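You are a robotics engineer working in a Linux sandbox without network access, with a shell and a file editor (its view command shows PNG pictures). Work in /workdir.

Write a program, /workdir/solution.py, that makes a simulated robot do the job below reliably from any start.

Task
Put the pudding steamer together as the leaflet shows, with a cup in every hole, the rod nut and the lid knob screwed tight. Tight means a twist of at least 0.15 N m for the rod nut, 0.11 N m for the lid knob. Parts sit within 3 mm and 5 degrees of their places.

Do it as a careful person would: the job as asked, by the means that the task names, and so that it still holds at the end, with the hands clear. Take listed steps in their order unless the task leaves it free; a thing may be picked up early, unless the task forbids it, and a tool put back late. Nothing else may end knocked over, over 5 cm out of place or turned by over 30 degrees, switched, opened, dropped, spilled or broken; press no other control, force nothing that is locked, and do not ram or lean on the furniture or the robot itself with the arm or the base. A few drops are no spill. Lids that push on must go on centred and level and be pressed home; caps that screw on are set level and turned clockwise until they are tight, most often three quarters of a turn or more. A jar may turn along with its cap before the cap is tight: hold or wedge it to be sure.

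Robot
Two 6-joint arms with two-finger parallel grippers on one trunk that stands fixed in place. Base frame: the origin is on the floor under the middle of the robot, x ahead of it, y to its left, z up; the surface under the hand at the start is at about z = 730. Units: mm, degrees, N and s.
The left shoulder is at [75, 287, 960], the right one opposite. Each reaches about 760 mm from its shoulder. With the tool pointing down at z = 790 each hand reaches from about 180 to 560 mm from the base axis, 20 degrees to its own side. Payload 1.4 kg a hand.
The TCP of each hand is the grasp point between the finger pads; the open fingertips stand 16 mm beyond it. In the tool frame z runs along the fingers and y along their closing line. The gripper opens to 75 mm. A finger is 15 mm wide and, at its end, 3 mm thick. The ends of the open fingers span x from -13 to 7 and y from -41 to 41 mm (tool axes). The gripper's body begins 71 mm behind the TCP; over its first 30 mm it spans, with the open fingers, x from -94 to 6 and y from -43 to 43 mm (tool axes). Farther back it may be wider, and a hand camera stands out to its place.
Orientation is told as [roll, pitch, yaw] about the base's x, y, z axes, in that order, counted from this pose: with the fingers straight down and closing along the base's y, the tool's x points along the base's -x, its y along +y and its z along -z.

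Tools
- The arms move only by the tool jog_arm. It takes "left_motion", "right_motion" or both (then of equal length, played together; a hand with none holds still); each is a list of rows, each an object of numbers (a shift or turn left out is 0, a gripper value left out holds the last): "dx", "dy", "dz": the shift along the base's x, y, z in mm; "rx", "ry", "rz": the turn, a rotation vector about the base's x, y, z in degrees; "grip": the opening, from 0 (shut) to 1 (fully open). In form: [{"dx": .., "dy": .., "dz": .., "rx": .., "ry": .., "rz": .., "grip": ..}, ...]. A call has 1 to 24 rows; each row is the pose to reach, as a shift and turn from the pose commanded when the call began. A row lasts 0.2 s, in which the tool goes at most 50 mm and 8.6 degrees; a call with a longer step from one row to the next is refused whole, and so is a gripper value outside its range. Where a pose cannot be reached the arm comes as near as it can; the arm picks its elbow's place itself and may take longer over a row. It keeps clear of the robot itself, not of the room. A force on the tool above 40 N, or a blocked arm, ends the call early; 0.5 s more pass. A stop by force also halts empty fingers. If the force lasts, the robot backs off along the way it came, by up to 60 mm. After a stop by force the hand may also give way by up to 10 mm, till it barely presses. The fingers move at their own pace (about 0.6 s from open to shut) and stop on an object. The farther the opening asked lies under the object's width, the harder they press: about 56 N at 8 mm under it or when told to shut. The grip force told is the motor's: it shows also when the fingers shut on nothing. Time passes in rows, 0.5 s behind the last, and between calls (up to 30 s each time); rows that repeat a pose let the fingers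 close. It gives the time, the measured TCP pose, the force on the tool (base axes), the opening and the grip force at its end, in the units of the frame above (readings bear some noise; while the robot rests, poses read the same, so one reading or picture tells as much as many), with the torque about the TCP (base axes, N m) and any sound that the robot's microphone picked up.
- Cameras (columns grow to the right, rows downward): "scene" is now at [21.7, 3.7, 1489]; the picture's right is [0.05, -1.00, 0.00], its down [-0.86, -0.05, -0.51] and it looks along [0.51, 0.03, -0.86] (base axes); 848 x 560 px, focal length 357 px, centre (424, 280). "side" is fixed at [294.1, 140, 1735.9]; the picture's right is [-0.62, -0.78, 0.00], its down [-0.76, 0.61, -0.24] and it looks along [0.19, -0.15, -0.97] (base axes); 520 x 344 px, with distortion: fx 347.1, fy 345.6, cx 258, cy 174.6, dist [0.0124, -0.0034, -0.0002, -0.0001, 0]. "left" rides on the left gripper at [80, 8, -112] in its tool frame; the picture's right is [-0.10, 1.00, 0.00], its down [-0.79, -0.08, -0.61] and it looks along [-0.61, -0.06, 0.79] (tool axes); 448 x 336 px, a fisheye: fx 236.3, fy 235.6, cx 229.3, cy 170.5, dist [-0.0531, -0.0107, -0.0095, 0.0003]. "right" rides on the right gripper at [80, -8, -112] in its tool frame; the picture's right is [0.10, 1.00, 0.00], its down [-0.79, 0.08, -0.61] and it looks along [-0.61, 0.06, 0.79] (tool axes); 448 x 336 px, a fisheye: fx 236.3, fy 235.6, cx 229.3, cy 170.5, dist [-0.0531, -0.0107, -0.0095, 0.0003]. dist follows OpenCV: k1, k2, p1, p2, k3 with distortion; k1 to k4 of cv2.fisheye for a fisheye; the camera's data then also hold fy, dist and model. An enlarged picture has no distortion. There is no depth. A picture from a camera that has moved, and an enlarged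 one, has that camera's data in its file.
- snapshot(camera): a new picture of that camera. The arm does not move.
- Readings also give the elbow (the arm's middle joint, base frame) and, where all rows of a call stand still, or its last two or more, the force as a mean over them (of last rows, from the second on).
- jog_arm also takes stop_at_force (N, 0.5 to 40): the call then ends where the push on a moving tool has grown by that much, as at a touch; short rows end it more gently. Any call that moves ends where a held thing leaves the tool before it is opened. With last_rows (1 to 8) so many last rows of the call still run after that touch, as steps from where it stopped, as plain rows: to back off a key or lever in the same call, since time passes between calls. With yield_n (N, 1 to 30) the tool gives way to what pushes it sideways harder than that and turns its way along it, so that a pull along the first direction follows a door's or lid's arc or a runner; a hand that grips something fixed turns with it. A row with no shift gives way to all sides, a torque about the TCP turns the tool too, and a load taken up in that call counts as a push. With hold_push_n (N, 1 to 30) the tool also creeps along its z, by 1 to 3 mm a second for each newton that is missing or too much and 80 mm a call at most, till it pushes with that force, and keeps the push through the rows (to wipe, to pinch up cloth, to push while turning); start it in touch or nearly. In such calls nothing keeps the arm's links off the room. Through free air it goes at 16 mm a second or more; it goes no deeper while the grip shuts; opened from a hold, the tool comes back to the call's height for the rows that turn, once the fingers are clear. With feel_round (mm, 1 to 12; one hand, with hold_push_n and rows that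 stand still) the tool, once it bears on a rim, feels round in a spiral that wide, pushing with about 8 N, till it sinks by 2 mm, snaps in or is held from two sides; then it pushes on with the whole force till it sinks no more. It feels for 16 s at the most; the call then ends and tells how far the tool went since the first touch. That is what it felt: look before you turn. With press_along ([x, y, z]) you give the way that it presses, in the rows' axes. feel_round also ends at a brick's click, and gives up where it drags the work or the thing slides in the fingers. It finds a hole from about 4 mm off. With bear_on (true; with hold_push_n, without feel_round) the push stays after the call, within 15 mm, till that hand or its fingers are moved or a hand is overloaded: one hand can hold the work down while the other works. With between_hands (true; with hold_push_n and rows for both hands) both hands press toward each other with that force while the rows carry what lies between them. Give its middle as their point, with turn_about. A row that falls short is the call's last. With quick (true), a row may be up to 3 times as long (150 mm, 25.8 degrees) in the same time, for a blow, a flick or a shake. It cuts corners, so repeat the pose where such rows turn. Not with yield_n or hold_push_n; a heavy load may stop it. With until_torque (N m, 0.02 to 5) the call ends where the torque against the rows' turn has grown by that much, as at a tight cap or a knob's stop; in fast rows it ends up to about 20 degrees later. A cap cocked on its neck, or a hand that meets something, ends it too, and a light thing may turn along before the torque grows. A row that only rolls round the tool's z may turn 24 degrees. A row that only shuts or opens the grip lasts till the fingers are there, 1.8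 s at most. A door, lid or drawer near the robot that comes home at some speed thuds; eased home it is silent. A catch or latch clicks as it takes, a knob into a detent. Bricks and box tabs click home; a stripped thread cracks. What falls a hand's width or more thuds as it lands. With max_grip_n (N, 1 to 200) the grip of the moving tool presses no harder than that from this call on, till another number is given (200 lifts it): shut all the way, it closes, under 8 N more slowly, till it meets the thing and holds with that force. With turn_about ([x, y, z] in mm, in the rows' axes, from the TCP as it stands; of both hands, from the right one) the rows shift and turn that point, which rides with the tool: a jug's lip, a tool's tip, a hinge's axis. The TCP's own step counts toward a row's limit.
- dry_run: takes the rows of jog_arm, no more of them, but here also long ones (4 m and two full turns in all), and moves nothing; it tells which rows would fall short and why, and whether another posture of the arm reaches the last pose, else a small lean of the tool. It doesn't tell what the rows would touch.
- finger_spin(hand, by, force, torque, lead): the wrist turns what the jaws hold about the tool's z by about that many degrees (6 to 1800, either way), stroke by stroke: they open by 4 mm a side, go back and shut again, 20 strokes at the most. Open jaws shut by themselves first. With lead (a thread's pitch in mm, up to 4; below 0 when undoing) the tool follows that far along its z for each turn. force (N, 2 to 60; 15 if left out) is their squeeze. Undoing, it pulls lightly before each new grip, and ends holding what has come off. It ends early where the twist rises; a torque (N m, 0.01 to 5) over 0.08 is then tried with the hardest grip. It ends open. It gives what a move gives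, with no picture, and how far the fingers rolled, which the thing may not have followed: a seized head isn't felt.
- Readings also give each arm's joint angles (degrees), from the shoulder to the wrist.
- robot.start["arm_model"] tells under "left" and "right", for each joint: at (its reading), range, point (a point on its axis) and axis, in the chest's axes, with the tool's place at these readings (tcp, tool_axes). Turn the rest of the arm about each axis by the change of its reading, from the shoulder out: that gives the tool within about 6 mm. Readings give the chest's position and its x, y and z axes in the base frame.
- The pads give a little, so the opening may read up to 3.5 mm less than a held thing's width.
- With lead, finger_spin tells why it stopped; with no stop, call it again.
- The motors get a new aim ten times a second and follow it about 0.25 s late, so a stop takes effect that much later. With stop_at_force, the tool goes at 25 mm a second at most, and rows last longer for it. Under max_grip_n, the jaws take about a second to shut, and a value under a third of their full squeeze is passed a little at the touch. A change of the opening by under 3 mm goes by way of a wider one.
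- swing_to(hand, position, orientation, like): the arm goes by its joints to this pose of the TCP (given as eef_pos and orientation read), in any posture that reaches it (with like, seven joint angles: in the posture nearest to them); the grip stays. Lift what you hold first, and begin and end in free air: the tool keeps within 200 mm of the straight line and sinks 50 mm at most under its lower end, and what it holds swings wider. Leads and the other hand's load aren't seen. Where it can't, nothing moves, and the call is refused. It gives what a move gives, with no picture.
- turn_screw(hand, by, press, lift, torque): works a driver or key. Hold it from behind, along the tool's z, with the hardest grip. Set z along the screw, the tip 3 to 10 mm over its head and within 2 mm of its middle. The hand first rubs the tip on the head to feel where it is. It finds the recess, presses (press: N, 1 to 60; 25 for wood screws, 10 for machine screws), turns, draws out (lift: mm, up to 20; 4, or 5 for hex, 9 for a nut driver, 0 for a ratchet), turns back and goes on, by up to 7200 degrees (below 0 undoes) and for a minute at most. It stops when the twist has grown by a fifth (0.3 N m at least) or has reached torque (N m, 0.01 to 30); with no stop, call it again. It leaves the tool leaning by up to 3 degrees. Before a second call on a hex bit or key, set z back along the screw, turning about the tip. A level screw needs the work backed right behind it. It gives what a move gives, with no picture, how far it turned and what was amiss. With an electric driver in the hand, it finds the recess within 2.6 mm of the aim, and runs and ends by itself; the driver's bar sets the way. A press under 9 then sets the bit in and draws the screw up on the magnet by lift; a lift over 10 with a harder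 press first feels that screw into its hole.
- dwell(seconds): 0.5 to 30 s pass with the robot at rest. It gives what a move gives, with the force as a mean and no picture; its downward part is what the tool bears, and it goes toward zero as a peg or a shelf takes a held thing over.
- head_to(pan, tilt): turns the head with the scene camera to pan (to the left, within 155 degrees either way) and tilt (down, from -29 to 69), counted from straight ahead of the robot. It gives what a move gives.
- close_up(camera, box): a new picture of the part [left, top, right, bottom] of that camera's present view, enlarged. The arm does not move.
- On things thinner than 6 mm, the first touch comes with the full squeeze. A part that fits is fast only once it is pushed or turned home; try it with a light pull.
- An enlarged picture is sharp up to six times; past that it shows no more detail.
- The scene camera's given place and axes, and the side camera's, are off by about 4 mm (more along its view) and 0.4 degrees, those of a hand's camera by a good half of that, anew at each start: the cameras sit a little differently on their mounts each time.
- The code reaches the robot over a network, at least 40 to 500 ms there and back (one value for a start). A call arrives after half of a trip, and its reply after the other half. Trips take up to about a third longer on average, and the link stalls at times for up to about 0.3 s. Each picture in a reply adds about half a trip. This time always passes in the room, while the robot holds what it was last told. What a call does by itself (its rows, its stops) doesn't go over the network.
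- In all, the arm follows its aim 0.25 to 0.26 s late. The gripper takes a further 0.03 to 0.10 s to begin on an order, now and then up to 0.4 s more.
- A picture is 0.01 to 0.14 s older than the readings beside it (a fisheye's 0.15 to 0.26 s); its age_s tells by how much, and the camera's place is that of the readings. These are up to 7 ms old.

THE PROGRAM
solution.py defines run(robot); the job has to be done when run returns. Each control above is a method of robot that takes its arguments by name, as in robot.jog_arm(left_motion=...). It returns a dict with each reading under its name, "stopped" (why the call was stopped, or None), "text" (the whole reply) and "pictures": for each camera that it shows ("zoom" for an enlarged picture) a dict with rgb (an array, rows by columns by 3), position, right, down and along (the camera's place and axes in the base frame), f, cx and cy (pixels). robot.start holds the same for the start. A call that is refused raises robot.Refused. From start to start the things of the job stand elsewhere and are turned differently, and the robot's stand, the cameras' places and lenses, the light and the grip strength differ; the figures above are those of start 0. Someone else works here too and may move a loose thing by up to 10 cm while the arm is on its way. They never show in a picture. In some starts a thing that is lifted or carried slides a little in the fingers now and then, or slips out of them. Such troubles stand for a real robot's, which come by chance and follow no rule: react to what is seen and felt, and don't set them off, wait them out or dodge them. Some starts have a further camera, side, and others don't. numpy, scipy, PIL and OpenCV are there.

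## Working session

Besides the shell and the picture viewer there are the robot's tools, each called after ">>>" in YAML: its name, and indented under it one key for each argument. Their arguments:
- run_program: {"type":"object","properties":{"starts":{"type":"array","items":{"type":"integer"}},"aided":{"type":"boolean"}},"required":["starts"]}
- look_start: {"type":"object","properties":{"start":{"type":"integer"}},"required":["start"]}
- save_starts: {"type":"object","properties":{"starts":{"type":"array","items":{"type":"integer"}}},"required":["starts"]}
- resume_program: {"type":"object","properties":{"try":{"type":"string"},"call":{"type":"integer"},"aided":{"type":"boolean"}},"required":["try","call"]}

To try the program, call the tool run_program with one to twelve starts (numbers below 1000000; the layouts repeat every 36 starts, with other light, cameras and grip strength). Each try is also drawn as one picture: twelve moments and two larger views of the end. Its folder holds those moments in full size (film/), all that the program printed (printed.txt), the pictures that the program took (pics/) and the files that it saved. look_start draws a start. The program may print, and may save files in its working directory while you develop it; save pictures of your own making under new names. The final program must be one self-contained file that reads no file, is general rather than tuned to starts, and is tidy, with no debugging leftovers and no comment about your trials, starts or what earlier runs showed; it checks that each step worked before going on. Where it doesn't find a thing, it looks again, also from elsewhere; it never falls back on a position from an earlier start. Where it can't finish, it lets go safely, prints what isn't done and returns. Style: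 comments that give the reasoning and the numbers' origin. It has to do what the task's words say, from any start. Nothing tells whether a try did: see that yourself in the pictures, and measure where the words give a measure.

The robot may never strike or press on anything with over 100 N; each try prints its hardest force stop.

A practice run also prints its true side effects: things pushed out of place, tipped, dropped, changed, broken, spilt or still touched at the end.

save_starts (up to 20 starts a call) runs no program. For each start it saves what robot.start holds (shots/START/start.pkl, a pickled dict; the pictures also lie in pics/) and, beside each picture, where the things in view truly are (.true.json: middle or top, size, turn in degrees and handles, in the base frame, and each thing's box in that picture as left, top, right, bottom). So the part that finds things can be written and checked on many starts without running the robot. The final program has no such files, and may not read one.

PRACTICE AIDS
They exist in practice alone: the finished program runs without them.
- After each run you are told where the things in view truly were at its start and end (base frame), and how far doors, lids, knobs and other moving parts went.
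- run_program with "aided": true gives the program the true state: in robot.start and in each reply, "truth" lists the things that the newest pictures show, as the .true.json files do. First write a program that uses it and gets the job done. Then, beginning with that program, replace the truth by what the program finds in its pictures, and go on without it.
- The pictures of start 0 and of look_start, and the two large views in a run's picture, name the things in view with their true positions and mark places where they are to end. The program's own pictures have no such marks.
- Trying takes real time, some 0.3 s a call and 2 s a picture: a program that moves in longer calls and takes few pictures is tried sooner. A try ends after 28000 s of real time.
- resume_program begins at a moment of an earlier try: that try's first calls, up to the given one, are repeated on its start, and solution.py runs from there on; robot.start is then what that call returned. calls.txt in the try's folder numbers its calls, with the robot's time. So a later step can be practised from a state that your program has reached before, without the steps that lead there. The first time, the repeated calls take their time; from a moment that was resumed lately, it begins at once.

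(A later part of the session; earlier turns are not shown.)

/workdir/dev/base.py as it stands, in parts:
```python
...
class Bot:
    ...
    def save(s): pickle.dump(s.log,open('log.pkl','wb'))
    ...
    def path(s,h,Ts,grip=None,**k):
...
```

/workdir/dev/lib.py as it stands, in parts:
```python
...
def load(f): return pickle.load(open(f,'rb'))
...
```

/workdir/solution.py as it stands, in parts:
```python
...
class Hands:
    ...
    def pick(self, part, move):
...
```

```bash
cd /workdir; cmp solution.py /tmp/built_v11.py && cmp solution.py runs/058_start14022/solution.py && echo "final = tested"; grep -nE "truth|open\(|pickle|imwrite|start[ _]?[0-9]" solution.py | head; python3 - <<'E'
from PIL import Image, ImageDraw
import glob, json, os, numpy as np
def tcp(f):
    j=json.load(open(f)); s=1 if 'left' in f else -1
    R=np.array([j['right'],j['down'],j['along']]).T
    M=np.array([[-.1*s,1,0],[-.79,-.08*s,-.61],[-.61,-.06*s,.79]]).T
    return np.array(j['position'])-R@M.T@np.array([80,8*s,-112])
pans={'9028':(492,-23),'12003':(498,-79),'13005':(500,37),'14022':(513,42)}
W=380; im=Image.new('RGB',(W*4,W*2))
for i,(s,xy) in enumerate(pans.items()):
    d=f'runs/058_start{s}/pics/'
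    fs=sorted(glob.glob(d+'*_left.json')+glob.glob(d+'*_right.json')); pick=None
    for f in fs:
        t=tcp(f); n=int(os.path.basename(f)[:3]); z=d+f'{n+1:03d}_zoom'
        if 855<t[2]<892 and np.linalg.norm(t[:2]-xy)<22 and os.path.exists(z+'.json') and json.load(open(z+'.json'))['f']<450:
            a=np.array(Image.open(z+'.png').convert('RGB')).astype(int)
            if ((a[...,0]>1.15*a[...,1])&(a[...,2]<0.3*a[...,0])&(a[...,0]>90)).sum()>300: pick=z
    if pick:
        p=Image.open(pick+'.png').convert('RGB').resize((W,W)); ImageDraw.Draw(p).text((4,4),s+' '+pick[-8:],fill=(255,255,0)); im.paste(p,(i*W,0))
    p=Image.open(f'runs/058_start{s}/film.png').convert('RGB').crop((120,600,520,1000)).resize((W,W)); im.paste(p,(i*W,W))
im.save('/tmp/last.png')
E
```

```text
final = tested
```

View /tmp/last.png

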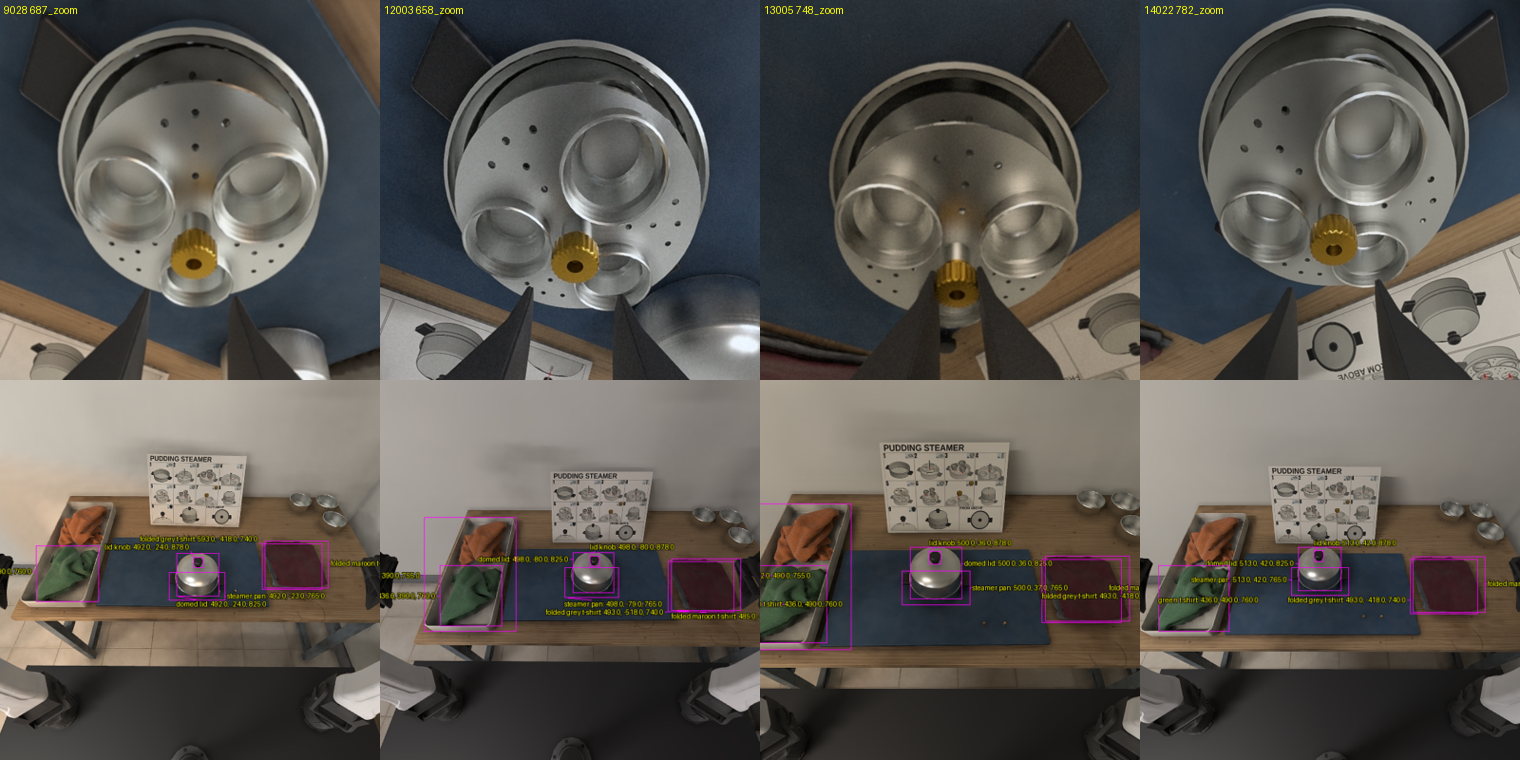

